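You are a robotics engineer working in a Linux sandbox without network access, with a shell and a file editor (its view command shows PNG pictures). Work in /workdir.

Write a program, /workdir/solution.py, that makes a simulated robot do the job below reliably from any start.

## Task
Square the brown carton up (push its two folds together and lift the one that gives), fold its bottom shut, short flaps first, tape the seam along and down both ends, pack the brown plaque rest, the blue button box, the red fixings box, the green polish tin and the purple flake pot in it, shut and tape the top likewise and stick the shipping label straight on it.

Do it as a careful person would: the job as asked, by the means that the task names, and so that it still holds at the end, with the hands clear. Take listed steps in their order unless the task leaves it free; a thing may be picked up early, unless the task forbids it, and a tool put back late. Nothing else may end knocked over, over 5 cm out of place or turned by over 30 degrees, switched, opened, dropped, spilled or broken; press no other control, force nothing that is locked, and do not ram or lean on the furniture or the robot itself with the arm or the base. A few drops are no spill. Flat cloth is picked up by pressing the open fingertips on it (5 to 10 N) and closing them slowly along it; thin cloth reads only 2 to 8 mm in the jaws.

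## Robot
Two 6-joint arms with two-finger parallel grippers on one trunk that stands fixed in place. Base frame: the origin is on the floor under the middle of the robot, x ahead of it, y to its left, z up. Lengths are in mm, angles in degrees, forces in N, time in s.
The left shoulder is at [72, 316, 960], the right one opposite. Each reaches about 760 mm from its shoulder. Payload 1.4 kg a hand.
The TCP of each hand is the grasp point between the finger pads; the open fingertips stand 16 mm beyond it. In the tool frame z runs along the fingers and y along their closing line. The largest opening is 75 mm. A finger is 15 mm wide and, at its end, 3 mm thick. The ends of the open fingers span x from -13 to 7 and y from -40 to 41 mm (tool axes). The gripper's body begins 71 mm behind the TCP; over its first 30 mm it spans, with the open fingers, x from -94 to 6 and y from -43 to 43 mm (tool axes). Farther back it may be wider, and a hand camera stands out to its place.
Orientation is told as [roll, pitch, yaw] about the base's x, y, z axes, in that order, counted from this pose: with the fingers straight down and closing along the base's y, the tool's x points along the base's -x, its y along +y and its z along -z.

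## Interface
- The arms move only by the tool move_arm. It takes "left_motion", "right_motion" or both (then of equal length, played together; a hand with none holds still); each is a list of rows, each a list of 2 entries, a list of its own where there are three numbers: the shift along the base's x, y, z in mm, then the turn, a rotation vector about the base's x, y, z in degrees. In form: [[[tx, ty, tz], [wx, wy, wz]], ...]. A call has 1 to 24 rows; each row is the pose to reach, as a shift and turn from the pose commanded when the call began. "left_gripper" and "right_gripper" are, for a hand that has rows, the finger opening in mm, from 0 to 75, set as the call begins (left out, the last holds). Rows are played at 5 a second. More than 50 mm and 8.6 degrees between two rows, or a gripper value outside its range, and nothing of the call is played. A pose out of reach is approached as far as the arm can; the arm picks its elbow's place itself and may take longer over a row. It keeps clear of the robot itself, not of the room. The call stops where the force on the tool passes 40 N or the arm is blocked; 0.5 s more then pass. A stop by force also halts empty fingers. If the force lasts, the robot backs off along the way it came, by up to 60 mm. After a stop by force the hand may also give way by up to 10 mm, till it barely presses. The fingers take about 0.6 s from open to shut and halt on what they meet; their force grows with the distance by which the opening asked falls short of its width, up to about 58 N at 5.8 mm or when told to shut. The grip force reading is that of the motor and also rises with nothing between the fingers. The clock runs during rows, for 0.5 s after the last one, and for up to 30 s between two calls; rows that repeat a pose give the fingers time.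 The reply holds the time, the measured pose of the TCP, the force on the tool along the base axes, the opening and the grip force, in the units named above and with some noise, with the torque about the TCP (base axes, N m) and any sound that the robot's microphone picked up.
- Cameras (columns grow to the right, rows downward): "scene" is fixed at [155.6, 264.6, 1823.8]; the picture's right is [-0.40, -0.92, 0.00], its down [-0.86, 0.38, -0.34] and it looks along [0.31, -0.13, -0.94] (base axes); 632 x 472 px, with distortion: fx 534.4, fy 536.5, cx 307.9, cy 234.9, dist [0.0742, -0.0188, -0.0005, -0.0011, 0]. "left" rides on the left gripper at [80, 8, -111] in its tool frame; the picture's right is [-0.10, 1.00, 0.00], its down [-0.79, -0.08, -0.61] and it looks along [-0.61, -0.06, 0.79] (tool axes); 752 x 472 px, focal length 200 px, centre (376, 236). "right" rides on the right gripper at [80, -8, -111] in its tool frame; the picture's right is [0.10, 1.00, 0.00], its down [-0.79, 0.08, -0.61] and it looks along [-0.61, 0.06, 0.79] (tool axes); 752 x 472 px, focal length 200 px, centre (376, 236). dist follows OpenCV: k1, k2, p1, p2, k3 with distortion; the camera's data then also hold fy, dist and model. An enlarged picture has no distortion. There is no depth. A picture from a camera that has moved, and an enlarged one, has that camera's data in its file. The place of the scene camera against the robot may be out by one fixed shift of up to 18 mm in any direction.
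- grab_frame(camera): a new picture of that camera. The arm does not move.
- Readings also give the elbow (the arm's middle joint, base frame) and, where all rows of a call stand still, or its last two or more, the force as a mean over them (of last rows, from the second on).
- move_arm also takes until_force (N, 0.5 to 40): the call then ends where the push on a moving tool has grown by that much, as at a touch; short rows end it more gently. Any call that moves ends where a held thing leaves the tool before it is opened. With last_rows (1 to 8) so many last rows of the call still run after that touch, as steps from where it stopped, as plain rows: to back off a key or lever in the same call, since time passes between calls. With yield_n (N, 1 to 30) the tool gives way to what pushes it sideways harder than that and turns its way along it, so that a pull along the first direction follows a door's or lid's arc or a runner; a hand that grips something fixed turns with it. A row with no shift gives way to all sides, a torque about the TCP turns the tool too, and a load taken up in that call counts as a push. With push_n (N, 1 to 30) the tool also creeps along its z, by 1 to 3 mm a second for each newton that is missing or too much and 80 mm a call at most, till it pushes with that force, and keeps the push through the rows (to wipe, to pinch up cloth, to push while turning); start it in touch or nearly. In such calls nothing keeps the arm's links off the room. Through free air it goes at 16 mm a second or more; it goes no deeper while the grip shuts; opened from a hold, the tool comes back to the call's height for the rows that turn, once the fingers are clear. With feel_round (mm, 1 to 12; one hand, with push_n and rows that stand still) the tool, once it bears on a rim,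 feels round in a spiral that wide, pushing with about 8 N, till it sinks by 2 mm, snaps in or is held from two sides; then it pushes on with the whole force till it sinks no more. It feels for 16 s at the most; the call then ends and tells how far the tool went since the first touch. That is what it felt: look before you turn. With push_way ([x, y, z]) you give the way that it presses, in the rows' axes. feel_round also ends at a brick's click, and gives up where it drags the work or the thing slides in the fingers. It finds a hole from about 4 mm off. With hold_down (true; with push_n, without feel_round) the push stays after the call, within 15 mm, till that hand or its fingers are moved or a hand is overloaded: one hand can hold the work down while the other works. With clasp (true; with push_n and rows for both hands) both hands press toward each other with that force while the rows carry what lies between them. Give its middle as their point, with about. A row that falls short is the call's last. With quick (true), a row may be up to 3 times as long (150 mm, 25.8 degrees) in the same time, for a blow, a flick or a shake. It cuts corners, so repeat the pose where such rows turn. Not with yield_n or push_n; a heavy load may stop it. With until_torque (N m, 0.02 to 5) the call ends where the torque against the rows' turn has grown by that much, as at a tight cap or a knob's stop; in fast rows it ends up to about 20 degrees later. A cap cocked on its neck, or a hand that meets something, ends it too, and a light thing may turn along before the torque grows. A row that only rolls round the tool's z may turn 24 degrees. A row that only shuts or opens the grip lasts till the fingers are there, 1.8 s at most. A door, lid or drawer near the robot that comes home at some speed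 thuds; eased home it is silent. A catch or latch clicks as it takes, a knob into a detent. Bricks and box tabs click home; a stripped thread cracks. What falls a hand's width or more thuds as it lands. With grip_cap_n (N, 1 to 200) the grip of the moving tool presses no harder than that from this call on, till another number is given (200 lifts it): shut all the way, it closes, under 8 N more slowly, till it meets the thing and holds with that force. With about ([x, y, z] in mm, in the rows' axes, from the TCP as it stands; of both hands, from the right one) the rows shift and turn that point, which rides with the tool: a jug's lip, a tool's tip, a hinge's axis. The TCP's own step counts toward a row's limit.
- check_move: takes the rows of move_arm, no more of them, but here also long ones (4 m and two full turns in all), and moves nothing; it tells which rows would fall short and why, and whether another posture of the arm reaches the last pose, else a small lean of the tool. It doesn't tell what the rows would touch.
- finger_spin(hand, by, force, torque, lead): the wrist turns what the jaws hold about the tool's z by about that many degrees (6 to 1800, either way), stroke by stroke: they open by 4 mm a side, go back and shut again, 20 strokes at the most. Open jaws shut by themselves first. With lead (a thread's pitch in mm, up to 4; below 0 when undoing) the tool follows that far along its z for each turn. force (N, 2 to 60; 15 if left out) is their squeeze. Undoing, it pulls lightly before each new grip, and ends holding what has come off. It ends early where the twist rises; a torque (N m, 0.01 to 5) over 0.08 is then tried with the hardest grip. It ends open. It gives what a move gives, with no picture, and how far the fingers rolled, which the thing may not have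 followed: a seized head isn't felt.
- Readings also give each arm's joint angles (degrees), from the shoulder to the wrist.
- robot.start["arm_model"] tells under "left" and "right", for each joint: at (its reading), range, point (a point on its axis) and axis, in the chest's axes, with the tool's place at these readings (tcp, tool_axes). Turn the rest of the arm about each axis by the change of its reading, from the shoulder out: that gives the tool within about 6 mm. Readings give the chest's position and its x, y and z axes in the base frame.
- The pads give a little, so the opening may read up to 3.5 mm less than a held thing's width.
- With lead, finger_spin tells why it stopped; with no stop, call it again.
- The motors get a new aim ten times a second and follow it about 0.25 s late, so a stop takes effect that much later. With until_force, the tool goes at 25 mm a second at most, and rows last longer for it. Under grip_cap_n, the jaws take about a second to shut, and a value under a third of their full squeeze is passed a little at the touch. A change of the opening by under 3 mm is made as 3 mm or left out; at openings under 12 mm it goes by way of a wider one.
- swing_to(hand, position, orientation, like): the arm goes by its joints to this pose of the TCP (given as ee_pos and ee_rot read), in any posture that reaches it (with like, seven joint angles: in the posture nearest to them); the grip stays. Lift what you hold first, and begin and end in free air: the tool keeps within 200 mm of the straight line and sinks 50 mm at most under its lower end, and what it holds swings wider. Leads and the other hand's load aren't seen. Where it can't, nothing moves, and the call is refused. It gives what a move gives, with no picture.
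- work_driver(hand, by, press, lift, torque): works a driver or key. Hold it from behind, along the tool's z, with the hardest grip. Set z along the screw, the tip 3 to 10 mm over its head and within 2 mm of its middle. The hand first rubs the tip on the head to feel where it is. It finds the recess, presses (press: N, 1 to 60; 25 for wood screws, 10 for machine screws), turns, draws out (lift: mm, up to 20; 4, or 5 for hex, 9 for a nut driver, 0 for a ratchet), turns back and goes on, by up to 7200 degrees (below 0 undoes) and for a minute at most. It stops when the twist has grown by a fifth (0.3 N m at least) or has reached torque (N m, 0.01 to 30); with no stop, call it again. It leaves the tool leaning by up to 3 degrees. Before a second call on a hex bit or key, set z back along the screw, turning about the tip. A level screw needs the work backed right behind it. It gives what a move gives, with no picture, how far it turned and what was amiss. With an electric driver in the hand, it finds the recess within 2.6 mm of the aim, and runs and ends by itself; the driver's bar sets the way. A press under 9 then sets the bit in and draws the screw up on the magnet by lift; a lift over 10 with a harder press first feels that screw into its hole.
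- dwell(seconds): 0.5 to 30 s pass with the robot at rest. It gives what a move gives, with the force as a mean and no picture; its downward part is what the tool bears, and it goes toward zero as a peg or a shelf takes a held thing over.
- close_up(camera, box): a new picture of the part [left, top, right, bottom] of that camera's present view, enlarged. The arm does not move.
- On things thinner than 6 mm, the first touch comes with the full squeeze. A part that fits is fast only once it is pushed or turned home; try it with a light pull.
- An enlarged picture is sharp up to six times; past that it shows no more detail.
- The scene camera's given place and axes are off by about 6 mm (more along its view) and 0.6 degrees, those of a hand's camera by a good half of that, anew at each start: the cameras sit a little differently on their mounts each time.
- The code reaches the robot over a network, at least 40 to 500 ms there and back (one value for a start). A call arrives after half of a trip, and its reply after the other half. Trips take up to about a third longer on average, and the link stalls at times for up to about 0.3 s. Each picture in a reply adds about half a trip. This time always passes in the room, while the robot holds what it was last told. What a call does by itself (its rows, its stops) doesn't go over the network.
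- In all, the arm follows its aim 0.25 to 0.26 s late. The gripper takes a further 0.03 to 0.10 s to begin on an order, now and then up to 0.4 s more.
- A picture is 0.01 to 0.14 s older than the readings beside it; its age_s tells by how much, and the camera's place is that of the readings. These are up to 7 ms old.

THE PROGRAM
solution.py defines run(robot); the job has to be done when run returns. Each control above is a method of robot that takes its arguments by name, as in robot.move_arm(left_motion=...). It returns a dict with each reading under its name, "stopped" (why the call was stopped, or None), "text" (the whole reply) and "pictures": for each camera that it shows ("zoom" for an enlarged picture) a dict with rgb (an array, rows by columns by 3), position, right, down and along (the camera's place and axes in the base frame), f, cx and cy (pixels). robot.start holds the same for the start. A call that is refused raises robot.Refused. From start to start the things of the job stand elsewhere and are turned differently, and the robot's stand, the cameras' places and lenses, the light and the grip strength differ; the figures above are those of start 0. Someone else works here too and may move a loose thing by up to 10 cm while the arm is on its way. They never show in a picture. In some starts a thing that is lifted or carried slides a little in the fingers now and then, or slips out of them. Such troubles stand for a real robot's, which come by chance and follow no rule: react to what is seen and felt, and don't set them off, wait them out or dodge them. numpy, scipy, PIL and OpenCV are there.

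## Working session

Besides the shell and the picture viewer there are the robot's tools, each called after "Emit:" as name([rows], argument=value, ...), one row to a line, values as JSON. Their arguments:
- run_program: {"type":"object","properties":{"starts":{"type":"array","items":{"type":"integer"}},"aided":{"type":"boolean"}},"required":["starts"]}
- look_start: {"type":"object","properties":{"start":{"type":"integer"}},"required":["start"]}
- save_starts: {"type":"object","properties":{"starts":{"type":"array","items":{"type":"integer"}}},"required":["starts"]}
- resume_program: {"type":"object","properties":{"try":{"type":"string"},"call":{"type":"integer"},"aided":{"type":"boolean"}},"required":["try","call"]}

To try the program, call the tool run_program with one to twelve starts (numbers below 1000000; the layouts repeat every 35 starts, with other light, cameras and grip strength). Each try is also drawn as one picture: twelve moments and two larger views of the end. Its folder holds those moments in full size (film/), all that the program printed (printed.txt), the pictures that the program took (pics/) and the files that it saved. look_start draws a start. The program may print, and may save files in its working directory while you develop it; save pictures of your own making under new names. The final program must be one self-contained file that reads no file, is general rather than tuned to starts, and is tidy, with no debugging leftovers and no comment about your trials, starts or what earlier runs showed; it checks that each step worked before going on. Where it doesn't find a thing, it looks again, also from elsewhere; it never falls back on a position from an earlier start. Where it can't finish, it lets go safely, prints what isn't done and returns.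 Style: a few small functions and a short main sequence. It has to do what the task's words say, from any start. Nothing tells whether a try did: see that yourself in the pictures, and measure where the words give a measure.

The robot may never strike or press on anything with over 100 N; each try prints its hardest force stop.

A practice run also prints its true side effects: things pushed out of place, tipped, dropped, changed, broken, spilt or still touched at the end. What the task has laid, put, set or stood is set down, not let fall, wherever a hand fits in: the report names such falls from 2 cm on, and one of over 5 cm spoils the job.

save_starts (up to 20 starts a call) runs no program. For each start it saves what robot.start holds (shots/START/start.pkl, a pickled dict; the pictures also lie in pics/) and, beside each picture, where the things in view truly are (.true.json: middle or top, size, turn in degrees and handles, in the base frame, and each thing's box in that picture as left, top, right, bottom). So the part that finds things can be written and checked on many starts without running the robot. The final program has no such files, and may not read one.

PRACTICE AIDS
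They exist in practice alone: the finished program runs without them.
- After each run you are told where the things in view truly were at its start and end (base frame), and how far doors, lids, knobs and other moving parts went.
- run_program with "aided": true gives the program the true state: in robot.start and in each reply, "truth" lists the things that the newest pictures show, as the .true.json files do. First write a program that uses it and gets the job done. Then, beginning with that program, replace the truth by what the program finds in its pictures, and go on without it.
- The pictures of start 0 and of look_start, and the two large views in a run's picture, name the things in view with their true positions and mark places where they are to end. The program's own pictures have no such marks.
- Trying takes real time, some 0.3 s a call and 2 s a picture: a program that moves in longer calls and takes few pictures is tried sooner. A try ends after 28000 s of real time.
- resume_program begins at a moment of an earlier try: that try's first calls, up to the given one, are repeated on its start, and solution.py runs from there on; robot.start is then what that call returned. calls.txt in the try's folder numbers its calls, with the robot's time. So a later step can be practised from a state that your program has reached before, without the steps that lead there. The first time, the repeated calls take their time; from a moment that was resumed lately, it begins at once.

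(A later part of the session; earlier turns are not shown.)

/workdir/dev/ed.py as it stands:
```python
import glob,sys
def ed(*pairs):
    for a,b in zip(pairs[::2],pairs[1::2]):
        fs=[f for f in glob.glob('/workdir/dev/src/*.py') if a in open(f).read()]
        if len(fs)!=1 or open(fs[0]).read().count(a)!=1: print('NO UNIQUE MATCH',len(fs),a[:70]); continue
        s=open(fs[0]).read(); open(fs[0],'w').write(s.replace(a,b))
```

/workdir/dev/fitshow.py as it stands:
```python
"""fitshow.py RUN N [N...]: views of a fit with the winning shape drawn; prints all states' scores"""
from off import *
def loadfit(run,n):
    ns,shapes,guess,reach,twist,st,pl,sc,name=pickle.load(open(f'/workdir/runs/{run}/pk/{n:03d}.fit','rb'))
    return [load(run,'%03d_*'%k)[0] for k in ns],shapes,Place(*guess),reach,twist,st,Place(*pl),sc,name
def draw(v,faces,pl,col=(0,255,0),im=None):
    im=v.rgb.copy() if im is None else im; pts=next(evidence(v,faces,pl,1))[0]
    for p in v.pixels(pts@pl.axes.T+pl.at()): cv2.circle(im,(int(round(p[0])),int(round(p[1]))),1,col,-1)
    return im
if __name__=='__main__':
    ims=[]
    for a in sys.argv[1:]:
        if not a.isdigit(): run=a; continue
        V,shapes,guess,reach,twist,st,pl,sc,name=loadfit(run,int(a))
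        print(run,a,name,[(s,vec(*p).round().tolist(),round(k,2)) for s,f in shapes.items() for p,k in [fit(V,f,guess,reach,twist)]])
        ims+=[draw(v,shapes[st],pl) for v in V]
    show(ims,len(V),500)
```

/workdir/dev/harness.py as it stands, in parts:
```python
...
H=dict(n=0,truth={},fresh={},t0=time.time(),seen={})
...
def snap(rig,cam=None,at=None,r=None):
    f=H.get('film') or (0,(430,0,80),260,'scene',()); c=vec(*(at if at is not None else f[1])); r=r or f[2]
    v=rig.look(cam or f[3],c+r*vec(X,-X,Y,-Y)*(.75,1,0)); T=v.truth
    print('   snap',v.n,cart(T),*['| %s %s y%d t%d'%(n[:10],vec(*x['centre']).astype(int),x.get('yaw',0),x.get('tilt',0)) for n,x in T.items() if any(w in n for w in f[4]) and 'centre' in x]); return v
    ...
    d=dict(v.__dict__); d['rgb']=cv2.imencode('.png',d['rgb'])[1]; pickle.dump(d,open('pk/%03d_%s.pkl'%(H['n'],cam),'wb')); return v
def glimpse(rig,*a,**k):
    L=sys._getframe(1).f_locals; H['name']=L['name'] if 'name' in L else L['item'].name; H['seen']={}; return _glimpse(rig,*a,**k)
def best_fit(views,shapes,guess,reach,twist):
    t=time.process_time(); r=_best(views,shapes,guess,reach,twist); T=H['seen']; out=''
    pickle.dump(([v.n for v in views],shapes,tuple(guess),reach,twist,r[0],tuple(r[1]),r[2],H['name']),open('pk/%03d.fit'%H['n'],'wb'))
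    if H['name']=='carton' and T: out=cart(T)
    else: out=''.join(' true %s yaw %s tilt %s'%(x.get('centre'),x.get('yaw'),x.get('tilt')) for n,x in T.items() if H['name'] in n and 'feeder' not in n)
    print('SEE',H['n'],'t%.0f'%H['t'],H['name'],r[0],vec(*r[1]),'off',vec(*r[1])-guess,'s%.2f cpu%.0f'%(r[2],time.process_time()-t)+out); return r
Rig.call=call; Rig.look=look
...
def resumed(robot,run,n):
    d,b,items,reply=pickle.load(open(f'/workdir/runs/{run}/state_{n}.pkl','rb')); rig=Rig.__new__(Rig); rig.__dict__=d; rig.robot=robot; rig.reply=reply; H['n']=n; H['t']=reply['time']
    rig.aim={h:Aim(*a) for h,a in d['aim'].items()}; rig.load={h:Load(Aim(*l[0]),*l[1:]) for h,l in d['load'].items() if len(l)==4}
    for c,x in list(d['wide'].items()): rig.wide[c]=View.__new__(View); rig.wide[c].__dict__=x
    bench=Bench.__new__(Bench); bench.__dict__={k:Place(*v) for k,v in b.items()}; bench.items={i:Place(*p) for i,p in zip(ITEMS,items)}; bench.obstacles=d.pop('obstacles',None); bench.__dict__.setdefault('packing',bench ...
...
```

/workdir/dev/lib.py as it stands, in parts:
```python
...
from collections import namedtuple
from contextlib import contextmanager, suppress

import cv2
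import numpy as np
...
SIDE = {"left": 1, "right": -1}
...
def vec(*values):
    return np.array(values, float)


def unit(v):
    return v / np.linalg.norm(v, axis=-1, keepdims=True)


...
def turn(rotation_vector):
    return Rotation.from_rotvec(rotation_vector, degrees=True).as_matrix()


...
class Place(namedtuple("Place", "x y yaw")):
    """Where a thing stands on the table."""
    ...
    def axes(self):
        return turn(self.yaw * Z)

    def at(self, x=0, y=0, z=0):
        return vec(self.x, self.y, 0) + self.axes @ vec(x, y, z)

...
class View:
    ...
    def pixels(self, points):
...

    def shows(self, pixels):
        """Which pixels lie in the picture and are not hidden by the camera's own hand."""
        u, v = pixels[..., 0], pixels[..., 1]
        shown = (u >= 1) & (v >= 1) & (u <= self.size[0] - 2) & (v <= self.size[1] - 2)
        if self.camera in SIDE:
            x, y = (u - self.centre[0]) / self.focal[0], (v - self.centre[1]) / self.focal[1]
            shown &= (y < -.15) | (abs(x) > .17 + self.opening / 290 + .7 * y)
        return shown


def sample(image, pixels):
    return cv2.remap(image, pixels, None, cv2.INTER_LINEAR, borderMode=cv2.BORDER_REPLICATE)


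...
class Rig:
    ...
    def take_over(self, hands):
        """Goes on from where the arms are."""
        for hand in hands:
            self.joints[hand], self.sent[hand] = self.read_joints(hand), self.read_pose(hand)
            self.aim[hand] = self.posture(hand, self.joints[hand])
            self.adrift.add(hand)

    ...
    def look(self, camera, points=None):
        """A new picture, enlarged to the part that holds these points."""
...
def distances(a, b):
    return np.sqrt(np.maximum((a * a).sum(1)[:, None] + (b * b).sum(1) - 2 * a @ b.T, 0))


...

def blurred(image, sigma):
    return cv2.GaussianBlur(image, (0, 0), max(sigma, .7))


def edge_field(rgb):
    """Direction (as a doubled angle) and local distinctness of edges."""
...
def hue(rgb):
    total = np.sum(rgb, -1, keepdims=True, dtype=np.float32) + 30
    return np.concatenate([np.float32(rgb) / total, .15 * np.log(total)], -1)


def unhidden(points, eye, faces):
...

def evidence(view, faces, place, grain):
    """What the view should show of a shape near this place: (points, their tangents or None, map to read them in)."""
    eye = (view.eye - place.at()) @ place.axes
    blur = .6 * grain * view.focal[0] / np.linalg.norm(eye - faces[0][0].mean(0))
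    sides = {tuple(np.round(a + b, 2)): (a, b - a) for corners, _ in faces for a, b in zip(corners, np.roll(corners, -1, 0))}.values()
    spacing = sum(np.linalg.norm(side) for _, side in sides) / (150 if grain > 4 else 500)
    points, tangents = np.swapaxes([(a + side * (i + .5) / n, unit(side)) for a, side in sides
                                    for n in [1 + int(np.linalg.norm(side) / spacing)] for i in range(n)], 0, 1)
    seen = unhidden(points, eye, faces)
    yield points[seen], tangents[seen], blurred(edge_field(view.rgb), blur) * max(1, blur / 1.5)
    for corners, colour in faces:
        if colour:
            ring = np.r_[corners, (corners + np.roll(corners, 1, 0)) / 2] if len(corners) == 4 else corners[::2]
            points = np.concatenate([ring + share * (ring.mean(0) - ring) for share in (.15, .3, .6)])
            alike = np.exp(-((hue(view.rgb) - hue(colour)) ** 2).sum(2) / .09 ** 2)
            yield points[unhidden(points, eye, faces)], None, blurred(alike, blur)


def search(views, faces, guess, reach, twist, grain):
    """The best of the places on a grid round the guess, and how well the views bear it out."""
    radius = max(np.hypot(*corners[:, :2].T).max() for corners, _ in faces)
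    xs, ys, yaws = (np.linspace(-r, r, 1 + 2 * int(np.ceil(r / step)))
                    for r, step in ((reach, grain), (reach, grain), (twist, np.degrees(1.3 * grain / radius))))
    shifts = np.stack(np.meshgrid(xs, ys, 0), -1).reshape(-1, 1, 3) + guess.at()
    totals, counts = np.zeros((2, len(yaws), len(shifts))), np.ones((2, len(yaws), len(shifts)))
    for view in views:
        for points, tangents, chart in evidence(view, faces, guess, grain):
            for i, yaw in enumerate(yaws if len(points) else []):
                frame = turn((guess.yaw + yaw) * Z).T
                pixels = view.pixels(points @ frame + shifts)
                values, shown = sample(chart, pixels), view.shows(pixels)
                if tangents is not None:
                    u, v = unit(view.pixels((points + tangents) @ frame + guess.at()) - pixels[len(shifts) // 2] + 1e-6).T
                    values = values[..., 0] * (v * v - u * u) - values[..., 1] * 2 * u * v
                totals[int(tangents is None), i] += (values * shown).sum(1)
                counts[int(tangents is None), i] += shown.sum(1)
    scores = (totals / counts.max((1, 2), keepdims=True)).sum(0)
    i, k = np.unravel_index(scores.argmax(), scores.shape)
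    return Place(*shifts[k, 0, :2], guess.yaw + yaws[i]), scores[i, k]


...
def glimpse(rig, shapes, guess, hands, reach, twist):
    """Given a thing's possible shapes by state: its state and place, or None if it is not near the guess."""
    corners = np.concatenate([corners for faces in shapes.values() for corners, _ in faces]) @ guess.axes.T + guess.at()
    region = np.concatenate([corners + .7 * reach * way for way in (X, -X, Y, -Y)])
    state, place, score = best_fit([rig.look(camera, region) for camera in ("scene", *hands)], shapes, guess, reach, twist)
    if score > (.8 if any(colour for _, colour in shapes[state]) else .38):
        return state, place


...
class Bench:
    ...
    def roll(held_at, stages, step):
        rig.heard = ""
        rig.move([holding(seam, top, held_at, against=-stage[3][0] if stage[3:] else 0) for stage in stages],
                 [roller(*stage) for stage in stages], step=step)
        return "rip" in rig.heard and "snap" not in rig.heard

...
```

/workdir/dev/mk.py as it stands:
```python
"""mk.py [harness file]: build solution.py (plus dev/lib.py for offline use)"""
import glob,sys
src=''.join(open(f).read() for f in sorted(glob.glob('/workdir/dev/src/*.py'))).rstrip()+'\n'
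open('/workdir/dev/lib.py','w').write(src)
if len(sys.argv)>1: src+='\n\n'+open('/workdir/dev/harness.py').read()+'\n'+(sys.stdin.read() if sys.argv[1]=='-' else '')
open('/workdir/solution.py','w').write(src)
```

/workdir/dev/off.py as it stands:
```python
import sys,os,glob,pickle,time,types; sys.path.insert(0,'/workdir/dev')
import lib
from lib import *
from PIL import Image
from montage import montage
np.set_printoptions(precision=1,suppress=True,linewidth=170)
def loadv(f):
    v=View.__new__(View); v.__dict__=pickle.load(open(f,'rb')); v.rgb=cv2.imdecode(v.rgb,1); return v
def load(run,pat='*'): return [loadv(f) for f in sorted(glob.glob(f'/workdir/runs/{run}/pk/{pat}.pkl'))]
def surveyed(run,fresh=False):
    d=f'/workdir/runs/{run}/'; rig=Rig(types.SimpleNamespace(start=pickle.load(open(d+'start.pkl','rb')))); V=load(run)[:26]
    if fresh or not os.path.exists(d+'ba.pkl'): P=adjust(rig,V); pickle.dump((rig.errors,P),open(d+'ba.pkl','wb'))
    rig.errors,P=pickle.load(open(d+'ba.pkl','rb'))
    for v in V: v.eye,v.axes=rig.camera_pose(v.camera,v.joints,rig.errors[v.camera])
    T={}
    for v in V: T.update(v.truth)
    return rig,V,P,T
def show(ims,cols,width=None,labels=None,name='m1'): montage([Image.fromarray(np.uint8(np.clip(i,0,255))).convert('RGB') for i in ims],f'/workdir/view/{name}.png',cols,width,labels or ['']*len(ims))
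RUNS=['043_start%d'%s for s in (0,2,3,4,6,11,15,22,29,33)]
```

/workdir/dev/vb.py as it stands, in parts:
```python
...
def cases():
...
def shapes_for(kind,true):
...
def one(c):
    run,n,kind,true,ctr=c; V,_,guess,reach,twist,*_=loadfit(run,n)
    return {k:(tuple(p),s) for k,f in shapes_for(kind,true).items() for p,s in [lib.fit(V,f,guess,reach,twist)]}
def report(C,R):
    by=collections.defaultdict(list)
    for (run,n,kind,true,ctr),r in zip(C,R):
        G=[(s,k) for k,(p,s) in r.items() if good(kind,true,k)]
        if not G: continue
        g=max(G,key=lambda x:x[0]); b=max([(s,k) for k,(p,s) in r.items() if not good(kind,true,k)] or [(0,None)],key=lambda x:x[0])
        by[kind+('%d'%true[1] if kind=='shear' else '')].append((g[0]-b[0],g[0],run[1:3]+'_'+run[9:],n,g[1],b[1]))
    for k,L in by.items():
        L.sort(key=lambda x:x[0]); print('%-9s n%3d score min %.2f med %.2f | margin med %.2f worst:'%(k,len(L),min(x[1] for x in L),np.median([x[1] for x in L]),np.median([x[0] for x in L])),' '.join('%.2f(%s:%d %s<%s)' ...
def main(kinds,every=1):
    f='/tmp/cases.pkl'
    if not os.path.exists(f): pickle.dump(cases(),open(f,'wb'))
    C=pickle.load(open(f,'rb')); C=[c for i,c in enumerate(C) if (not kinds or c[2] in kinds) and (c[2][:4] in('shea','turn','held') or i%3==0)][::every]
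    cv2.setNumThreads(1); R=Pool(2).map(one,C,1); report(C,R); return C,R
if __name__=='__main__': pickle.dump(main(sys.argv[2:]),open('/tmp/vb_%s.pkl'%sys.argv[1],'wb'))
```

View /workdir/view/m1.png

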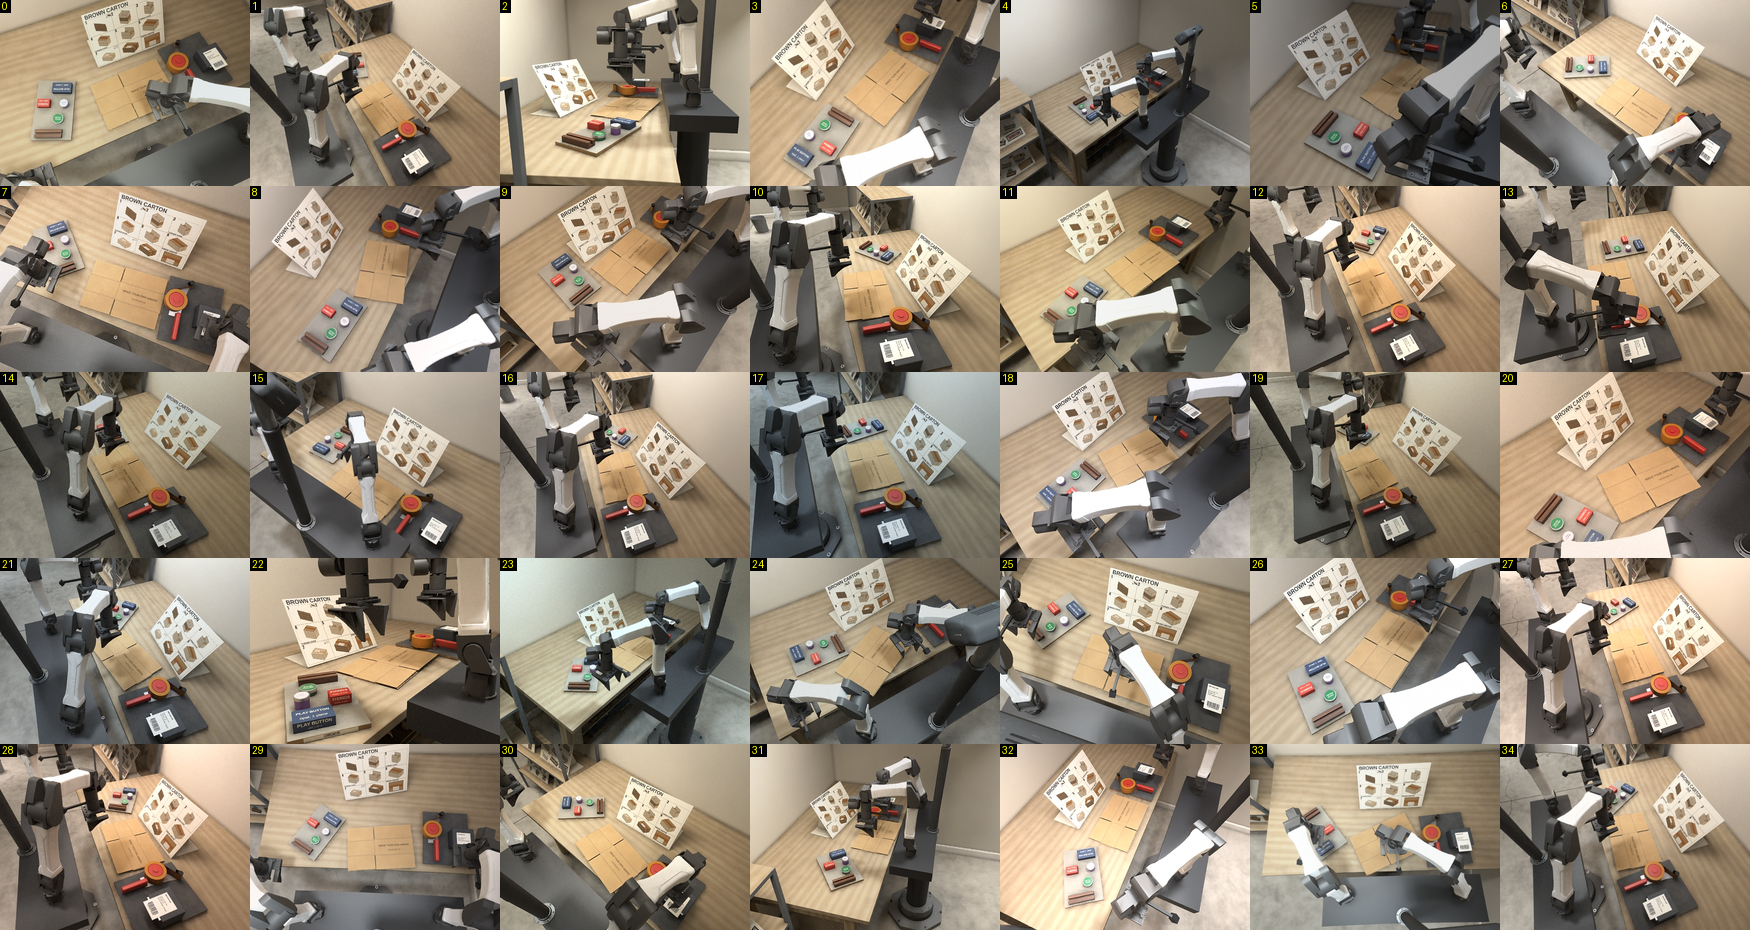

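```bash
cd /workdir/dev; cat > vx.py <<'E'
from vb import *
C0,R0=pickle.load(open('/tmp/vb_base.pkl','rb'))
if not os.path.exists('/tmp/cases.pkl'): pickle.dump(cases(),open('/tmp/cases.pkl','wb'))
new={c[:2]:c for c in pickle.load(open('/tmp/cases.pkl','rb'))}
def pts(view,faces,place,spacing=6):
    eye=(view.eye-place.at())@place.axes
    sides={tuple(np.round(a+b,2)):(a,b-a) for corners,_ in faces for a,b in zip(corners,np.roll(corners,-1,0))}.values()
    P,T=np.swapaxes([(a+side*(i+.5)/n,unit(side)) for a,side in sides for n in [1+int(np.linalg.norm(side)/spacing)] for i in range(n)],0,1)
    s=unhidden(P,eye,faces); return P[s],T[s],view.focal[0]/np.linalg.norm(eye-faces[0][0].mean(0))
def feats(x):
    c,r=x; c2=new[c[:2]]
    if c2[2]!=c[2]: r=one(c2)
    run,n,kind,true,ctr=c2; V,*_=loadfit(run,n); S=shapes_for(kind,true); out=collections.defaultdict(dict); F=[blurred(edge_field(v.rgb),.7) for v in V]
    for k,f in S.items():
        pl=Place(*r[k][0]); acc=collections.defaultdict(lambda:np.zeros(2))
        for v,ch in zip(V,F):
            P,T,sc=pts(v,f,pl); px=v.pixels(P@pl.axes.T+pl.at()); t=unit(v.pixels((P+T)@pl.axes.T+pl.at())-px+1e-6); sh=v.shows(px); px,t,P=px[sh],t[sh],P[sh]
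            if len(px)<5: continue
            u,w=t.T; nrm=np.c_[-w,u]; val=sample(ch,np.float32(px+np.linspace(-3,3,13)[:,None,None]*sc*nrm)); val=val[...,0]*(w*w-u*u)-val[...,1]*2*u*w
            wi=1/np.exp(-(distances(px,px)/(8*sc))**2).sum(1); w3=1/np.exp(-(distances(P,P)/8)**2).sum(1)
            for nm,x in (('0',val[6]),('t1.5',val[3:10].max(0)),('t3',val.max(0)),('t3c',np.clip(val.max(0),0,1)),('t2c',np.clip(val[2:11].max(0),0,1))):
                for wn,ww in (('u',wi*0+1),('i',wi),('3',w3)): acc[wn+nm]+=((x*ww).sum(),ww.sum())
        for nm,(a,b) in acc.items():
            out[nm][k]=(pl,a/b)
            if nm in('it3','it3c'): out[nm+'sum'][k]=(pl,(a-.4*b)/400+.4)
    return c2,dict(out)
if __name__=='__main__':
    cv2.setNumThreads(1); O=Pool(2).map(feats,[x for x in zip(C0,R0) if x[0][2]!='shear2'],1); pickle.dump(O,open('/tmp/vx.pkl','wb'))
    for nm in sys.argv[1:]: print('==',nm); report([o[0] for o in O],[o[1][nm] for o in O])
E
sed -i 's/for x in L\[:4\]/for x in L[:2]/' vb.py
export OMP_NUM_THREADS=1 OPENBLAS_NUM_THREADS=1; time python vx.py i0 it1.5 it3 it3c it3csum
```

```text
== i0
shear106  n 51 score min 0.57 med 0.82 | margin med 0.35 worst: 0.12(57_4:66 18<2) 0.13(66_14:91 90<2)
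turn1     n 26 score min 0.55 med 0.79 | margin med 0.32 worst: 0.14(57_11:80 True<False) 0.21(66_14:103 True<False)
short     n 18 score min 0.41 med 0.72 | margin med 0.06 worst: -0.07(57_11:95 72<0) -0.01(66_2:148 85<0)
held      n 14 score min 0.60 med 0.84 | margin med 0.18 worst: 0.10(59_15:118 90<50) 0.11(59_9:111 90<0)
taped     n 13 score min 0.79 med 1.01 | margin med 0.32 worst: 0.20(59_33:146 taped<50) 0.22(66_11:162 taped<50)
turn2     n 25 score min 0.55 med 0.70 | margin med 0.19 worst: -0.01(59_15:185 up<bu) 0.01(57_15:193 up<bu)
open      n  4 score min 0.41 med 0.74 | margin med 0.08 worst: 0.04(66_13:110 0<85) 0.07(66_11:96 0<85)
spread    n 13 score min 0.50 med 0.69 | margin med 0.08 worst: 0.03(59_9:185 -40<0) 0.03(59_9:233 -35<0)
shear2    n 50 score min 0.69 med 0.96 | margin med 0.96 worst: 0.69(59_14:107 2<None) 0.74(59_14:86 2<None)
shear42   n 25 score min 0.34 med 0.67 | margin med 0.28 worst: -0.04(66_10:116 2<42) -0.01(66_10:108 2<42)
== it1.5
shear106  n 51 score min 0.89 med 1.19 | margin med 0.52 worst: 0.21(66_33:94 10<18) 0.25(57_0:80 18<2)
turn1     n 26 score min 0.83 med 1.16 | margin med 0.49 worst: 0.20(57_11:80 True<False) 0.32(57_15:87 True<False)
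short     n 18 score min 0.73 med 1.10 | margin med 0.12 worst: -0.09(57_11:95 72<0) -0.01(66_2:148 85<0)
held      n 14 score min 0.95 med 1.25 | margin med 0.24 worst: 0.14(66_2:120 90<50) 0.16(66_11:134 90<50)
taped     n 13 score min 1.13 med 1.48 | margin med 0.42 worst: 0.26(57_0:187 taped<50) 0.28(59_33:146 taped<50)
turn2     n 25 score min 0.86 med 1.05 | margin med 0.29 worst: -0.02(57_15:193 up<bu) 0.02(59_15:185 up<bu)
open      n  4 score min 0.68 med 1.07 | margin med 0.10 worst: 0.05(66_11:96 0<85) 0.08(66_13:110 0<50)
spread    n 13 score min 0.80 med 1.09 | margin med 0.11 worst: -0.00(59_9:233 -35<0) 0.02(63_9:237 -35<0)
shear2    n 50 score min 1.05 med 1.35 | margin med 1.35 worst: 1.05(59_14:107 2<None) 1.09(66_19:44 2<None)
shear42   n 25 score min 0.49 med 1.00 | margin med 0.43 worst: -0.05(66_10:108 2<42) -0.01(66_10:116 2<42)
== it3
shear106  n 51 score min 1.09 med 1.41 | margin med 0.57 worst: 0.22(66_33:94 10<18) 0.27(57_0:80 18<2)
turn1     n 26 score min 1.01 med 1.38 | margin med 0.62 worst: 0.26(57_11:80 True<False) 0.44(57_15:87 True<False)
short     n 18 score min 0.98 med 1.35 | margin med 0.14 worst: -0.06(57_11:95 85<0) 0.02(66_2:148 85<0)
held      n 14 score min 1.20 med 1.46 | margin med 0.28 worst: 0.17(66_11:134 90<50) 0.18(66_2:120 90<50)
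taped     n 13 score min 1.34 med 1.70 | margin med 0.40 worst: 0.28(59_33:146 taped<50) 0.29(57_0:187 taped<50)
turn2     n 25 score min 1.07 med 1.29 | margin med 0.31 worst: -0.03(57_15:193 up<bu) 0.01(59_15:185 up<bu)
open      n  4 score min 0.88 med 1.25 | margin med 0.12 worst: 0.07(66_11:96 0<85) 0.12(59_4:87 0<85)
spread    n 13 score min 1.03 med 1.30 | margin med 0.11 worst: -0.02(59_9:233 -40<0) 0.01(63_9:237 -40<0)
shear2    n 50 score min 1.27 med 1.54 | margin med 1.54 worst: 1.27(66_19:44 2<None) 1.29(59_14:107 2<None)
shear42   n 25 score min 0.61 med 1.21 | margin med 0.47 worst: -0.06(66_10:108 2<42) -0.02(66_10:116 2<42)
== it3c
shear106  n 51 score min 0.67 med 0.79 | margin med 0.28 worst: 0.12(66_33:94 10<18) 0.14(66_3:70 90<82)
turn1     n 26 score min 0.61 med 0.77 | margin med 0.33 worst: 0.15(57_11:80 True<False) 0.24(66_14:103 True<False)
short     n 18 score min 0.57 med 0.73 | margin med 0.06 worst: -0.01(57_11:95 85<0) 0.01(66_2:148 85<0)
held      n 14 score min 0.65 med 0.74 | margin med 0.12 worst: 0.08(66_11:134 90<50) 0.10(66_3:114 90<50)
taped     n 13 score min 0.69 med 0.84 | margin med 0.17 worst: 0.11(59_33:146 90<50) 0.12(59_15:165 taped<50)
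turn2     n 25 score min 0.62 med 0.71 | margin med 0.18 worst: 0.03(57_15:193 up<bu) 0.03(59_15:185 up<bu)
open      n  4 score min 0.56 med 0.71 | margin med 0.08 worst: 0.05(66_11:96 0<85) 0.07(59_4:87 0<85)
spread    n 13 score min 0.62 med 0.71 | margin med 0.05 worst: 0.00(63_9:237 -40<0) 0.00(59_9:233 -40<0)
shear2    n 50 score min 0.75 med 0.83 | margin med 0.83 worst: 0.75(59_15:44 2<None) 0.75(59_15:51 2<None)
shear42   n 25 score min 0.35 med 0.71 | margin med 0.27 worst: -0.01(66_10:108 2<42) 0.01(66_10:85 26<42)
== it3csum
shear106  n 51 score min 0.68 med 0.79 | margin med 0.30 worst: 0.14(66_33:94 10<18) 0.17(66_3:70 90<82)
turn1     n 26 score min 0.59 med 0.87 | margin med 0.44 worst: 0.13(57_11:80 True<False) 0.26(57_15:87 True<False)
short     n 18 score min 0.57 med 0.86 | margin med 0.08 worst: -0.01(57_11:95 85<0) 0.01(66_2:148 85<0)
held      n 14 score min 0.58 med 0.65 | margin med 0.07 worst: 0.05(59_4:324 90<0) 0.05(66_2:120 90<50)
taped     n 13 score min 0.75 med 0.90 | margin med 0.19 worst: 0.13(59_15:165 taped<50) 0.14(59_33:146 taped<50)
turn2     n 25 score min 0.66 med 0.76 | margin med 0.21 worst: 0.09(57_15:193 up<bu) 0.09(66_11:206 up<bu)
open      n  4 score min 0.62 med 0.78 | margin med 0.11 worst: 0.07(66_11:96 0<85) 0.10(59_4:87 0<85)
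spread    n 13 score min 0.74 med 0.90 | margin med 0.10 worst: 0.03(59_9:233 -40<0) 0.04(63_9:237 -35<0)
shear2    n 50 score min 0.66 med 0.74 | margin med 0.74 worst: 0.66(59_15:44 2<None) 0.67(59_15:51 2<None)
shear42   n 25 score min 0.36 med 0.75 | margin med 0.29 worst: -0.00(66_10:108 2<42) 0.02(66_10:116 2<42)
real	1m22.837s
user	2m32.310s
sys	0m10.221s
```

```bash
cd /workdir/dev; cat > vs.py <<'E'
from vb import *
O={o[0][:2]:o for o in pickle.load(open('/tmp/vx.pkl','rb'))}; ims=[]
for a in sys.argv[1:]:
    r,s,n,k=a.split(':'); run='0%s_start%s'%(r,s); c,o=O[run,int(n)]; V,*_=loadfit(run,int(n)); S=shapes_for(c[2],c[3]); k=[x for x in S if str(x)==k][0]
    print(c,{k:(vec(*p).round().tolist(),round(s,2)) for k,(p,s) in o['it3csum'].items()}); ims+=[draw(v,S[k],o['i0'][k][0]) for v in V]
show(ims,3,560)
E
python vs.py 57:11:95:85 66:2:148:85 59:9:233:-40
```

```text
('057_start11', 95, 'short', (85, np.float64(87.05), np.float64(-1.45)), array([440.,  -2., 874.])) {0: ([440.0, 4.0, 2.0], np.float64(0.59)), 50: ([436.0, -0.0, 4.0], np.float64(0.55)), 72: ([436.0, -0.0, 4.0], np.float64(0.56)), 79: ([433.0, 3.0, 3.0], np.float64(0.53)), 85: ([434.0, 3.0, 3.0], np.float64(0.57))}
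('066_start2', 148, 'short', (85, np.float64(89.5), np.float64(78.75)), array([432., -44., 876.])) {0: ([436.0, -44.0, -80.0], np.float64(0.64)), 50: ([436.0, -44.0, -80.0], np.float64(0.62)), 72: ([436.0, -44.0, -80.0], np.float64(0.62)), 79: ([436.0, -44.0, -80.0], np.float64(0.63)), 85: ([436.0, -44.0, -80.0], np.float64(0.65))}
('059_start9', 233, 'spread', (2, np.float64(-41.15), np.float64(0.45)), array([420.,  -3., 792.])) {0: ([420.0, 4.0, -1.0], np.float64(0.7)), -35: ([418.0, -0.0, -2.0], np.float64(0.72)), -40: ([421.0, -0.0, -0.0], np.float64(0.74))}
```

View /workdir/view/m1.png

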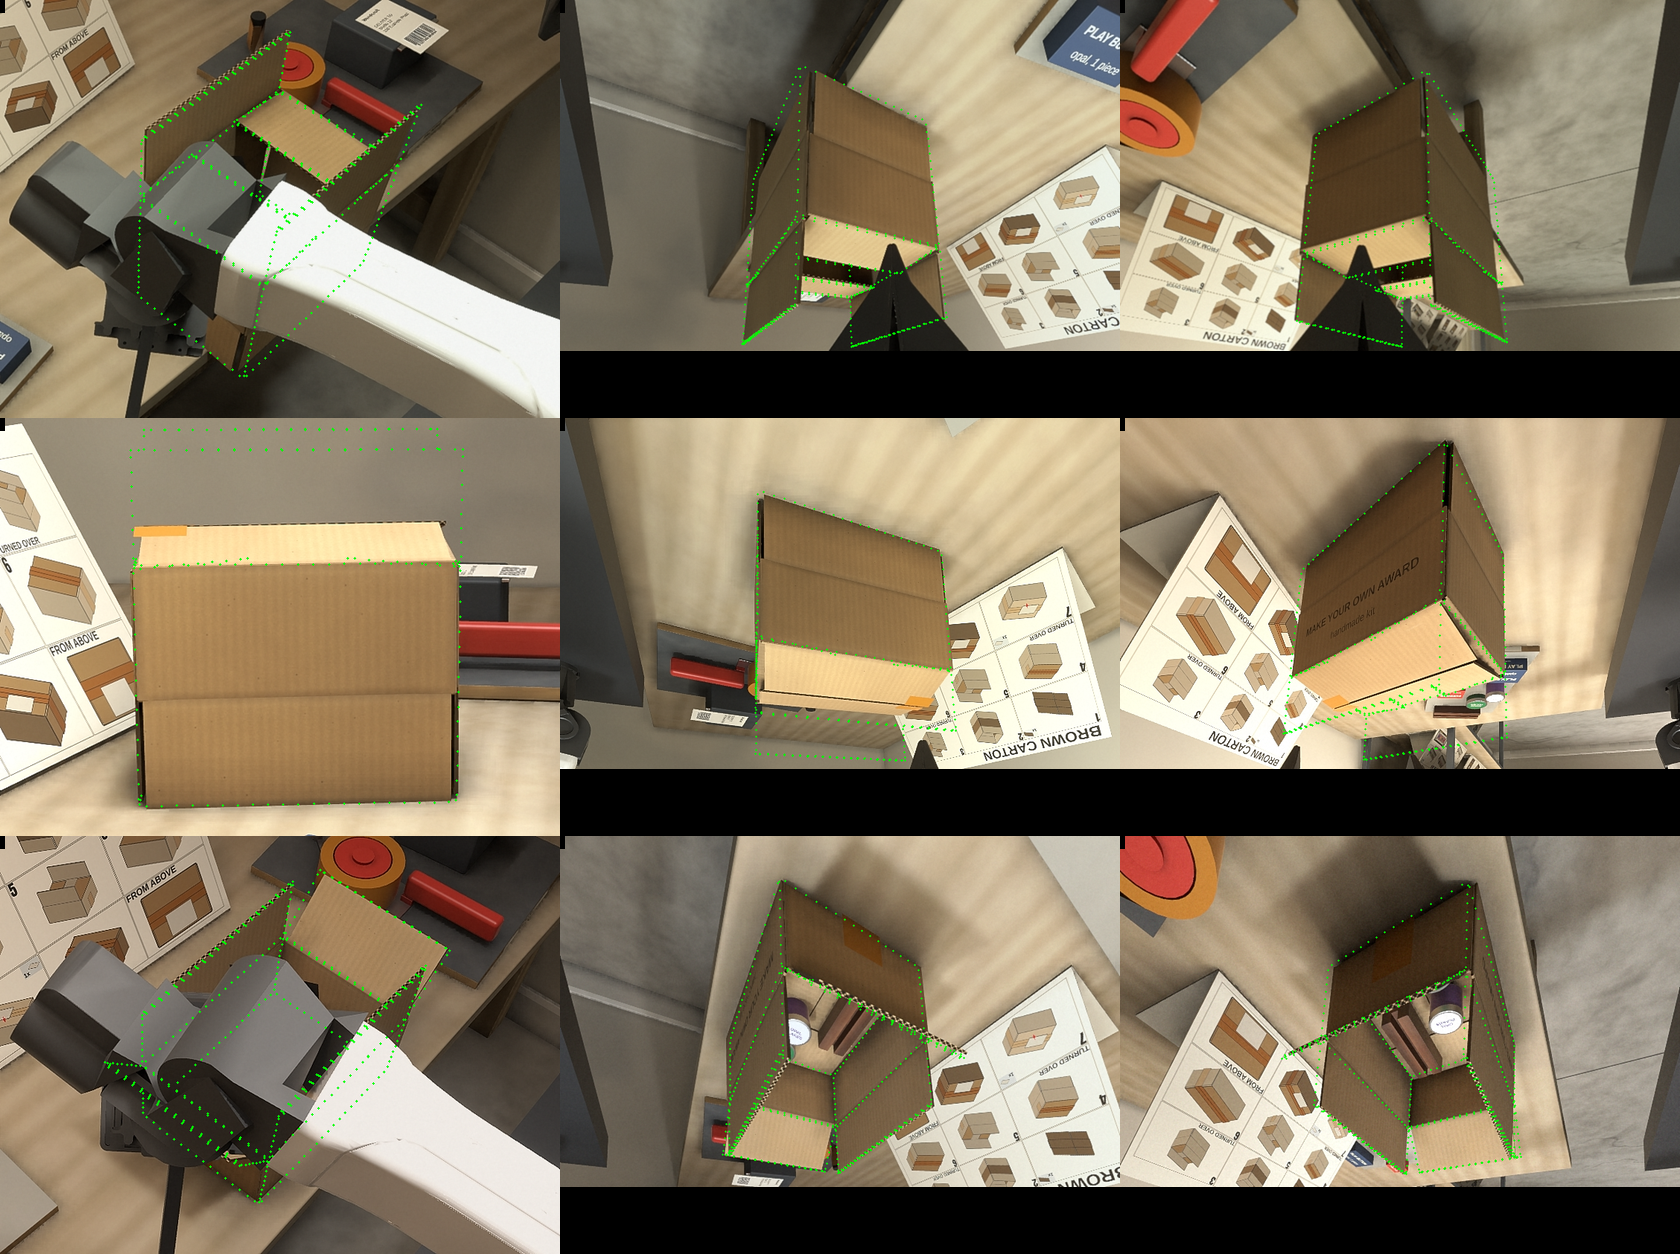

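```bash
cd /workdir/dev; cat >> ed.py <<'E'
def cut(f,a,b,new):
    f=glob.glob('/workdir/dev/src/'+f+'*')[0]; s=open(f).read(); i=s.index(a); j=s.index(b,i) if b else len(s); open(f,'w').write(s[:i]+new+s[j:])
E
python - <<'E'
from ed import *
cut('3','def evidence','def glimpse','''def evidence(view, faces, place, grain):
    """What the view should show of a shape near this place: points, weights, tangents or None, map to read them in."""
    eye = (view.eye - place.at()) @ place.axes
    scale = view.focal[0] / np.linalg.norm(eye - faces[0][0].mean(0))
    blur = .6 * grain * scale
    sides = {tuple(np.round(a + b, 2)): (a, b - a) for corners, _ in faces for a, b in zip(corners, np.roll(corners, -1, 0))}.values()
    spacing = sum(np.linalg.norm(side) for _, side in sides) / (150 if grain > 4 else 500)
    points, tangents = np.swapaxes([(a + side * (i + .5) / n, unit(side)) for a, side in sides
                                    for n in [1 + int(np.linalg.norm(side) / spacing)] for i in range(n)], 0, 1)
    seen = unhidden(points, eye, faces)
    # Edges that coincide in the picture count once.
    spots = view.pixels(points[seen] @ place.axes.T + place.at()) / (scale * spacing)
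    lengths = spacing / np.exp(-distances(spots, spots) ** 2).sum(1).clip(1)
    yield points[seen], lengths, tangents[seen], blurred(edge_field(view.rgb), blur) * max(1, blur / 1.5)
    for corners, colour in faces:
        if colour:
            ring = np.r_[corners, (corners + np.roll(corners, 1, 0)) / 2] if len(corners) == 4 else corners[::2]
            points = np.concatenate([ring + share * (ring.mean(0) - ring) for share in (.15, .3, .6)])
            alike = np.exp(-((hue(view.rgb) - hue(colour)) ** 2).sum(2) / .09 ** 2)
            yield points[unhidden(points, eye, faces)], 1, None, blurred(alike, blur)


# `score` is the mean match of edges and colours, `support` the length of edges found less that of edges missed.
Fit = namedtuple("Fit", "place score support")


def search(views, faces, guess, reach, twist, grain):
    """The best of the places on a grid round the guess."""
    radius = max(np.hypot(*corners[:, :2].T).max() for corners, _ in faces)
    xs, ys, yaws = (np.linspace(-r, r, 1 + 2 * int(np.ceil(r / step)))
                    for r, step in ((reach, grain), (reach, grain), (twist, np.degrees(1.3 * grain / radius))))
    shifts = np.stack(np.meshgrid(xs, ys, 0), -1).reshape(-1, 1, 3) + guess.at()
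    totals, counts, support = np.zeros((2, len(yaws), len(shifts))), np.ones((2, len(yaws), len(shifts))), np.zeros((len(yaws), 2))
    for view in views:
        for points, weights, tangents, chart in evidence(view, faces, guess, grain):
            for i, yaw in enumerate(yaws if len(points) else []):
                frame = turn((guess.yaw + yaw) * Z).T
                pixels = view.pixels(points @ frame + shifts)
                values, shown = sample(chart, pixels), view.shows(pixels) * np.float32(weights)
                if tangents is not None:
                    u, v = unit(view.pixels((points + tangents) @ frame + guess.at()) - pixels[len(shifts) // 2] + 1e-6).T
                    values = values[..., 0] * (v * v - u * u) - values[..., 1] * 2 * u * v
                    support[i] += (values.clip(0, 1) * shown).max(0).sum(), shown.max(0).sum()
                totals[int(tangents is None), i] += (values * shown).sum(1)
                counts[int(tangents is None), i] += shown.sum(1)
    scores = (totals / counts.max((1, 2), keepdims=True)).sum(0)
    i, k = np.unravel_index(scores.argmax(), scores.shape)
    return Fit(Place(*shifts[k, 0, :2], guess.yaw + yaws[i]), scores[i, k], support[i])


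def fit(views, faces, guess, reach, twist):
    """Where the shape lies, within `reach` and `twist` of the guess."""
    radius = max(np.hypot(*corners[:, :2].T).max() for corners, _ in faces)
    for grain in (7, 2.3, .7):
        best = search(views, faces, guess, reach, twist, grain)
        guess, reach, twist = best.place, 1.3 * grain, min(twist, np.degrees(1.7 * grain / radius))
    return best


def best_fit(views, shapes, guess, reach, twist):
    return max(((state, fit(views, faces, guess, reach, twist)) for state, faces in shapes.items()), key=lambda f: f[1].support)


''')
ed('state, place, score = best_fit(','state, (place, score, _) = best_fit(',
'''    def shows(self, pixels):''','''    @cached_property
    def edges(self):
        """Direction (as a doubled angle) and local distinctness of edges."""
        tones = blurred(np.sqrt(np.float32(self.rgb)), 1)
        down, right = np.gradient(tones - .6 * tones.mean(2, keepdims=True), axis=(0, 1))
        energy = (right ** 2 + down ** 2).sum(2)
        field = np.dstack([(right ** 2 - down ** 2).sum(2), 2 * (right * down).sum(2)])
        return field / (blurred(energy, 3) + 4 * np.median(energy) + 1e-4)[..., None]

    def shows(self, pixels):''',
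'blurred(edge_field(view.rgb), blur)','blurred(view.edges, blur)',
'from contextlib import contextmanager, suppress\n','from contextlib import contextmanager, suppress\nfrom functools import cached_property\n')
cut('3','def blurred','def hue','')
ed('def sample(image','''def blurred(image, sigma):
    return cv2.GaussianBlur(image, (0, 0), max(sigma, .7))


def sample(image''')
s=open('vb.py').read()
s=s.replace("{k:(tuple(p),s) for k,f in shapes_for(kind,true).items() for p,s in [lib.fit(V,f,guess,reach,twist)]}","{k:(tuple(p),s,u) for k,f in shapes_for(kind,true).items() for p,s,u in [lib.fit(V,f,guess,reach,twist)]}").replace("report(C,R); return C,R","return C,R").replace("if (not kinds or c[2] in kinds)","if (not kinds or c[2] in kinds) and (c[2]!='shear' or c[3][1]>2 or i%5==0)")
open('vb.py','w').write(s)
s=open('harness.py').read()
s=s.replace("r=_best(views,shapes,guess,reach,twist);","R=_best(views,shapes,guess,reach,twist); r=(R[0],*R[1]);").replace("time.process_time()-t)+out); return r","time.process_time()-t)+out); return R")
open('harness.py','w').write(s)
s=open('fitshow.py').read()
s=s.replace("round(k,2)) for s,f in shapes.items() for p,k in","round(float(k),2),int(u)) for s,f in shapes.items() for p,k,u in")
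open('fitshow.py','w').write(s)
E
python mk.py - </dev/null; export OMP_NUM_THREADS=1 OPENBLAS_NUM_THREADS=1; (time python vb.py w > /tmp/vb.out 2>&1 &) ; cd ..; for s in 2 3 11 13; do echo "## $s"; grep -E 'run_tape|heard' runs/066_start$s/log.txt | awk '/heard/{h=$0; sub(/.*heard:/,"",h)} /run_tape/{if(h!=""){l=$0; sub(/ l \[[^]]*\]/,"",l); sub(/ w0 r \[[^]]*\]/," R",l); print l, h}; h=""}' | cut -c7-140; done
```

```text
## 2
132 t307 run_tape:1053 e[-5 -1 -8] F[ 0  2 16] w0  rip']
133 t312 run_tape:1054 e[-5 -1 -8] F[ 0  2 14] R e[-9 -1 12] F[ 0 -2 -2] w22  snap']
167 t386 run_tape:1051 e[ 6  4 -9] F[-7  0 14] R e[-3 -2 -7] F[ 9  1 -6] w22  rip']
168 t390 run_tape:1052 e[  1  -1 -10] F[ 3  2 15] R e[10  2 -3] F[4 0 5] w22  rip, rip']
169 t392 run_tape:1053 e[-6  0 -9] F[-1  3 16] w0  rip, rip']
170 t398 run_tape:1054 e[-6 -1 -8] F[ 0  4 14] R e[-6 -2 13] F[ 1 -1 -2] w22  rip, rip, rip']
172 t401 run_tape:1055 e[-11  -6 -11] F[ 7  6 15] R e[ 5 -5  5] F[-7 -2 -1] w22  rip, rip']
173 t403 run_tape:1056 e[-11  -6 -11] F[ 6  5 15] R e[ 7  4 16] F[-11   0  -2] w22  snap']
## 3
124 t329 run_tape:1051 e[ 2  2 -8] F[-5 -2 11] R e[-1  1 -6] F[11  0 -4] w22  rip']
125 t333 run_tape:1052 e[-3 -2 -9] F[ 2  2 15] R e[11  3 -2] F[ 4 -1  6] w22  rip, rip']
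127 t342 run_tape:1054 e[-6 -3 -8] F[ 0  4 17] R e[-5 -2 22] F[ 3 -2 -2] w22  rip, rip, rip']
129 t346 run_tape:1055 e[-10  -7 -10] F[ 8  6 16] R e[ 6 -3  6] F[-6 -2 -1] w22  rip, rip']
130 t348 run_tape:1056 e[-10  -6 -11] F[ 8  5 17] R e[12  5 17] F[-11   0  -3] w23  snap']
## 11
144 t324 run_tape:1051 e[ 3  2 -8] F[-5 -2 13] R e[-2  0 -5] F[10  0 -3] w22  rip']
145 t328 run_tape:1052 e[-2 -3 -9] F[ 2 -1 16] R e[12  2 -3] F[4 0 5] w22  rip, rip']
147 t336 run_tape:1054 e[-4 -1 -8] F[ 1  2 15] R e[-6 -2 21] F[ 2  0 -2] w22  rip, rip, rip']
149 t340 run_tape:1055 e[ -9  -7 -11] F[ 8  4 17] R e[ 5 -5  4] F[-6 -3 -1] w22  rip, rip']
150 t342 run_tape:1056 e[ -8  -7 -10] F[ 8  4 17] R e[ 4  2 13] F[-12   0  -2] w22  snap']
## 13
151 t332 run_tape:1051 e[ 7  4 -8] F[-7 -2 13] R e[-2  0 -6] F[11  1 -5] w22  rip']
152 t336 run_tape:1052 e[ 1 -2 -8] F[ 2  2 14] R e[14  1 -1] F[3 0 5] w22  rip, rip']
154 t344 run_tape:1054 e[-5 -2 -7] F[-1  2 16] R e[-5 -2 14] F[-1 -1 -3] w22  rip, rip, rip']
156 t347 run_tape:1055 e[-10  -6 -10] F[ 7  4 15] R e[ 5 -4  3] F[-7 -2 -1] w22  rip, rip']
157 t349 run_tape:1056 e[ -9  -6 -10] F[ 7  4 15] R e[ 5  5 16] F[-12  -2  -1] w22  snap']
```

```bash
cd /workdir; sed -n '/^SEE 120/,/^SEE 148/p' runs/066_start2/log.txt | cut -c1-165;  sed -n '/^SEE 157/,/ 168 t/p' runs/066_start2/log.txt | cut -c1-165; grep -E '^SEE (15|16|11)' runs/066_start2/log.txt | cut -c1-150
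```

```text
SEE 120 t277 carton 90 [446.1 -41.6 -81.4] off [-2.3  1.1 -2.7] s0.84 cpu2 true [445 -41 876] yaw -169 tilt 90 bb90 fb88 lb90 rb90 rw88
== 120 t277 real 480 take_gun
    . 121 t281 take_gun:1025 r [ 295 -377  216] e[-1  2  2] F[0 0 0] w55
SEE 123 t281 tape gun lying [ 353.2 -367.9   -3.3] off [ 0.  -1.7  2.7] s0.95 cpu2
    . 124 t285 take_gun:1028 r [ 295 -382   45] e[-2  1  1] F[0 1 2] w55
    . 125 t287 take_gun:1029 r [ 296 -383   45] e[-1  0  1] F[-3  2  0] w22
    . 126 t289 take_gun:1030 r [ 302 -385  246] e[ 5 -2  2] F[ 1  1 -5] w22
    . 127 t293 run_tape:1048 r [ 578 -242  231] e[ -1 -11  -4] F[-3  2 -5] w22
    . 128 t295 run_tape:1049 r [603 -20 240] e[ 4 -2 10] F[-6  0 -6] w22
    . 129 t297 run_tape:1050 l [439 -54 182] e[  2  -3 -10] F[ 0  1 14] w0 r [594 -23 139] e[-2 -4  6] F[-7  0 -6] w22
    . 130 t300 run_tape:1051 l [443 -48 183] e[ 5  3 -9] F[-5 -3 13] w0 r [577 -23 174] e[-2 -2 -6] F[ 4  2 -7] w22
    . 131 t305 run_tape:1052 l [431 -55 182] e[ -7  -4 -10] F[ 0 -2 12] w0 r [537 -47 199] e[ 41 -13  -3] F[11  3  2] w22
  NOTE 132 ['heard: rip']
    . 132 t307 run_tape:1053 l [424   6 184] e[-5 -1 -8] F[ 0  2 16] w0
  NOTE 133 ['heard: snap']
    . 133 t312 run_tape:1054 l [424   5 184] e[-5 -1 -8] F[ 0  2 14] w0 r [299 -64 188] e[-9 -1 12] F[ 0 -2 -2] w22
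    . 134 t313 run_tape:1054 l [424   5 184] e[-5 -1 -8] F[ 0  2 15] w0 r [300 -66 171] e[-8 -3 -5] F[-1  0 -2] w22
    . 135 t316 run_tape:1055 l [420  -1 181] e[ -9  -8 -11] F[ 9  5 16] w0 r [307 -64 144] e[-6 -2 -1] F[-7 -2  0] w22
    . 136 t318 run_tape:1056 l [420  -1 181] e[ -9  -8 -11] F[ 9  4 16] w0 r [310 -51 151] e[-3 11 21] F[-13  -1  -1] w23
    . 137 t320 run_tape:1057 l [424   4 183] e[-5 -2 -9] F[-1  0 14] w0 r [290 -65 222] e[-1  0  2] F[ 0  0 -6] w22
    . 138 t322 run_tape:1058 l [431 107 270] e[ 2  1 -2] F[ 0 -1 -2] w0 r [ 578 -237  236] e[-2 -5  1] F[-4  2 -6] w22
    . 139 t326 put_back:343 r [ 300 -380  247] e[2 2 3] F[ 3 -1 -2] w22
    . 140 t328 put_back:344 r [ 293 -382   73] e[-5  1  4] F[-3  1  0] w22
    . 141 t329 put_back:345 r [ 303 -386   51] e[ 5 -3  5] F[-3  1  3] w22
    . 142 t330 put_back:347 r [ 301 -385   46] e[ 4 -2  2] F[-2 -2  4] w22
    . 143 t332 put_back:348 r [ 298 -385   45] e[ 1 -2  1] F[-2  0  1] w55
    . 144 t333 put_back:349 r [ 305 -386  213] e[ 7 -3 -1] F[ 1  0 -2] w55
    . 145 t336 stand_back:549 l [331 268 371] e[ 1 -2  1] F[ 0 -2 -2] w0 r [ 332 -272  368] e[ 2 -2 -2] F[ 0 -1 -1] w55
SEE 148 t336 carton taped [436.4 -43.9 -79.9] off [-9.6 -2.3  1.6] s0.66 cpu3 true [432 -44 876] yaw -170 tilt 90 bb78 bt1 fb78 lb89 rb89 rw87
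SEE 157 t362 carton 90 [434.8 -46.2 -81.6] off [-1.7 -2.3 -1.7] s0.75 cpu2 true [433 -47 876] yaw -170 tilt 90 bb90 fb89 ft-1 lb90 rb90 rw87
== 157 t362 real 577 take_gun
    . 158 t366 take_gun:1025 r [ 295 -377  215] e[-2  2  1] F[2 0 0] w55
SEE 160 t366 tape gun lying [ 360.  -371.8   -3.8] off [ 6.8 -5.6  2.2] s0.92 cpu2
    . 161 t370 take_gun:1028 r [ 301 -385   45] e[-3  1  1] F[0 0 2] w55
    . 162 t372 take_gun:1029 r [ 302 -386   45] e[-2  0  1] F[0 0 2] w22
    . 163 t374 take_gun:1030 r [ 309 -389  246] e[ 5 -2  2] F[ 0  1 -6] w22
    . 164 t378 run_tape:1048 r [ 566 -247  232] e[ -2 -10  -3] F[-3  1 -5] w22
    . 165 t380 run_tape:1049 r [589 -24 241] e[ 1  0 11] F[-5  1 -6] w22
    . 166 t382 run_tape:1050 l [425 -57 182] e[ -1  -1 -10] F[-1  3 14] w0 r [584 -27 139] e[-1 -3  6] F[ 0  0 -3] w22
  NOTE 167 ['heard: rip']
    . 167 t386 run_tape:1051 l [432 -51 183] e[ 6  4 -9] F[-7  0 14] w0 r [565 -28 173] e[-3 -2 -7] F[ 9  1 -6] w22
  NOTE 168 ['heard: rip, rip']
    . 168 t390 run_tape:1052 l [427 -56 182] e[  1  -1 -10] F[ 3  2 15] w0 r [494 -37 199] e[10  2 -3] F[4 0 5] w22
SEE 111 t253 carton 0 [448.4 -42.7 -78.7] off [3.4 2.3 2.3] s0.83 cpu1 true [444 -44 876] yaw -169 tilt 90 lb87 rb87 rw87
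SEE 157 t362 carton 90 [434.8 -46.2 -81.6] off [-1.7 -2.3 -1.7] s0.75 cpu2 true [433 -47 876] yaw -170 tilt 90 bb90 fb89 ft-1 lb90 rb90 rw87
SEE 160 t366 tape gun lying [ 360.  -371.8   -3.8] off [ 6.8 -5.6  2.2] s0.92 cpu2
```

```bash
cd /workdir/dev; cat >> harness.py <<'E'
def midway(robot,run,state,n):
    rig,bench=resumed(robot,run,state); rig.reply=robot.start; H['n']=n; rig.take_over(SIDE); return rig,bench
E
cp lib.py /tmp/lib_keep.py; python mk.py - <<'E'
def main(robot):
    rig,bench=midway(robot,'066_start2',120,130)
    rig.look('right'); snap(rig,'scene',(540,-30,200),200); rig.look('left')
E
```

```text
(no output)
```

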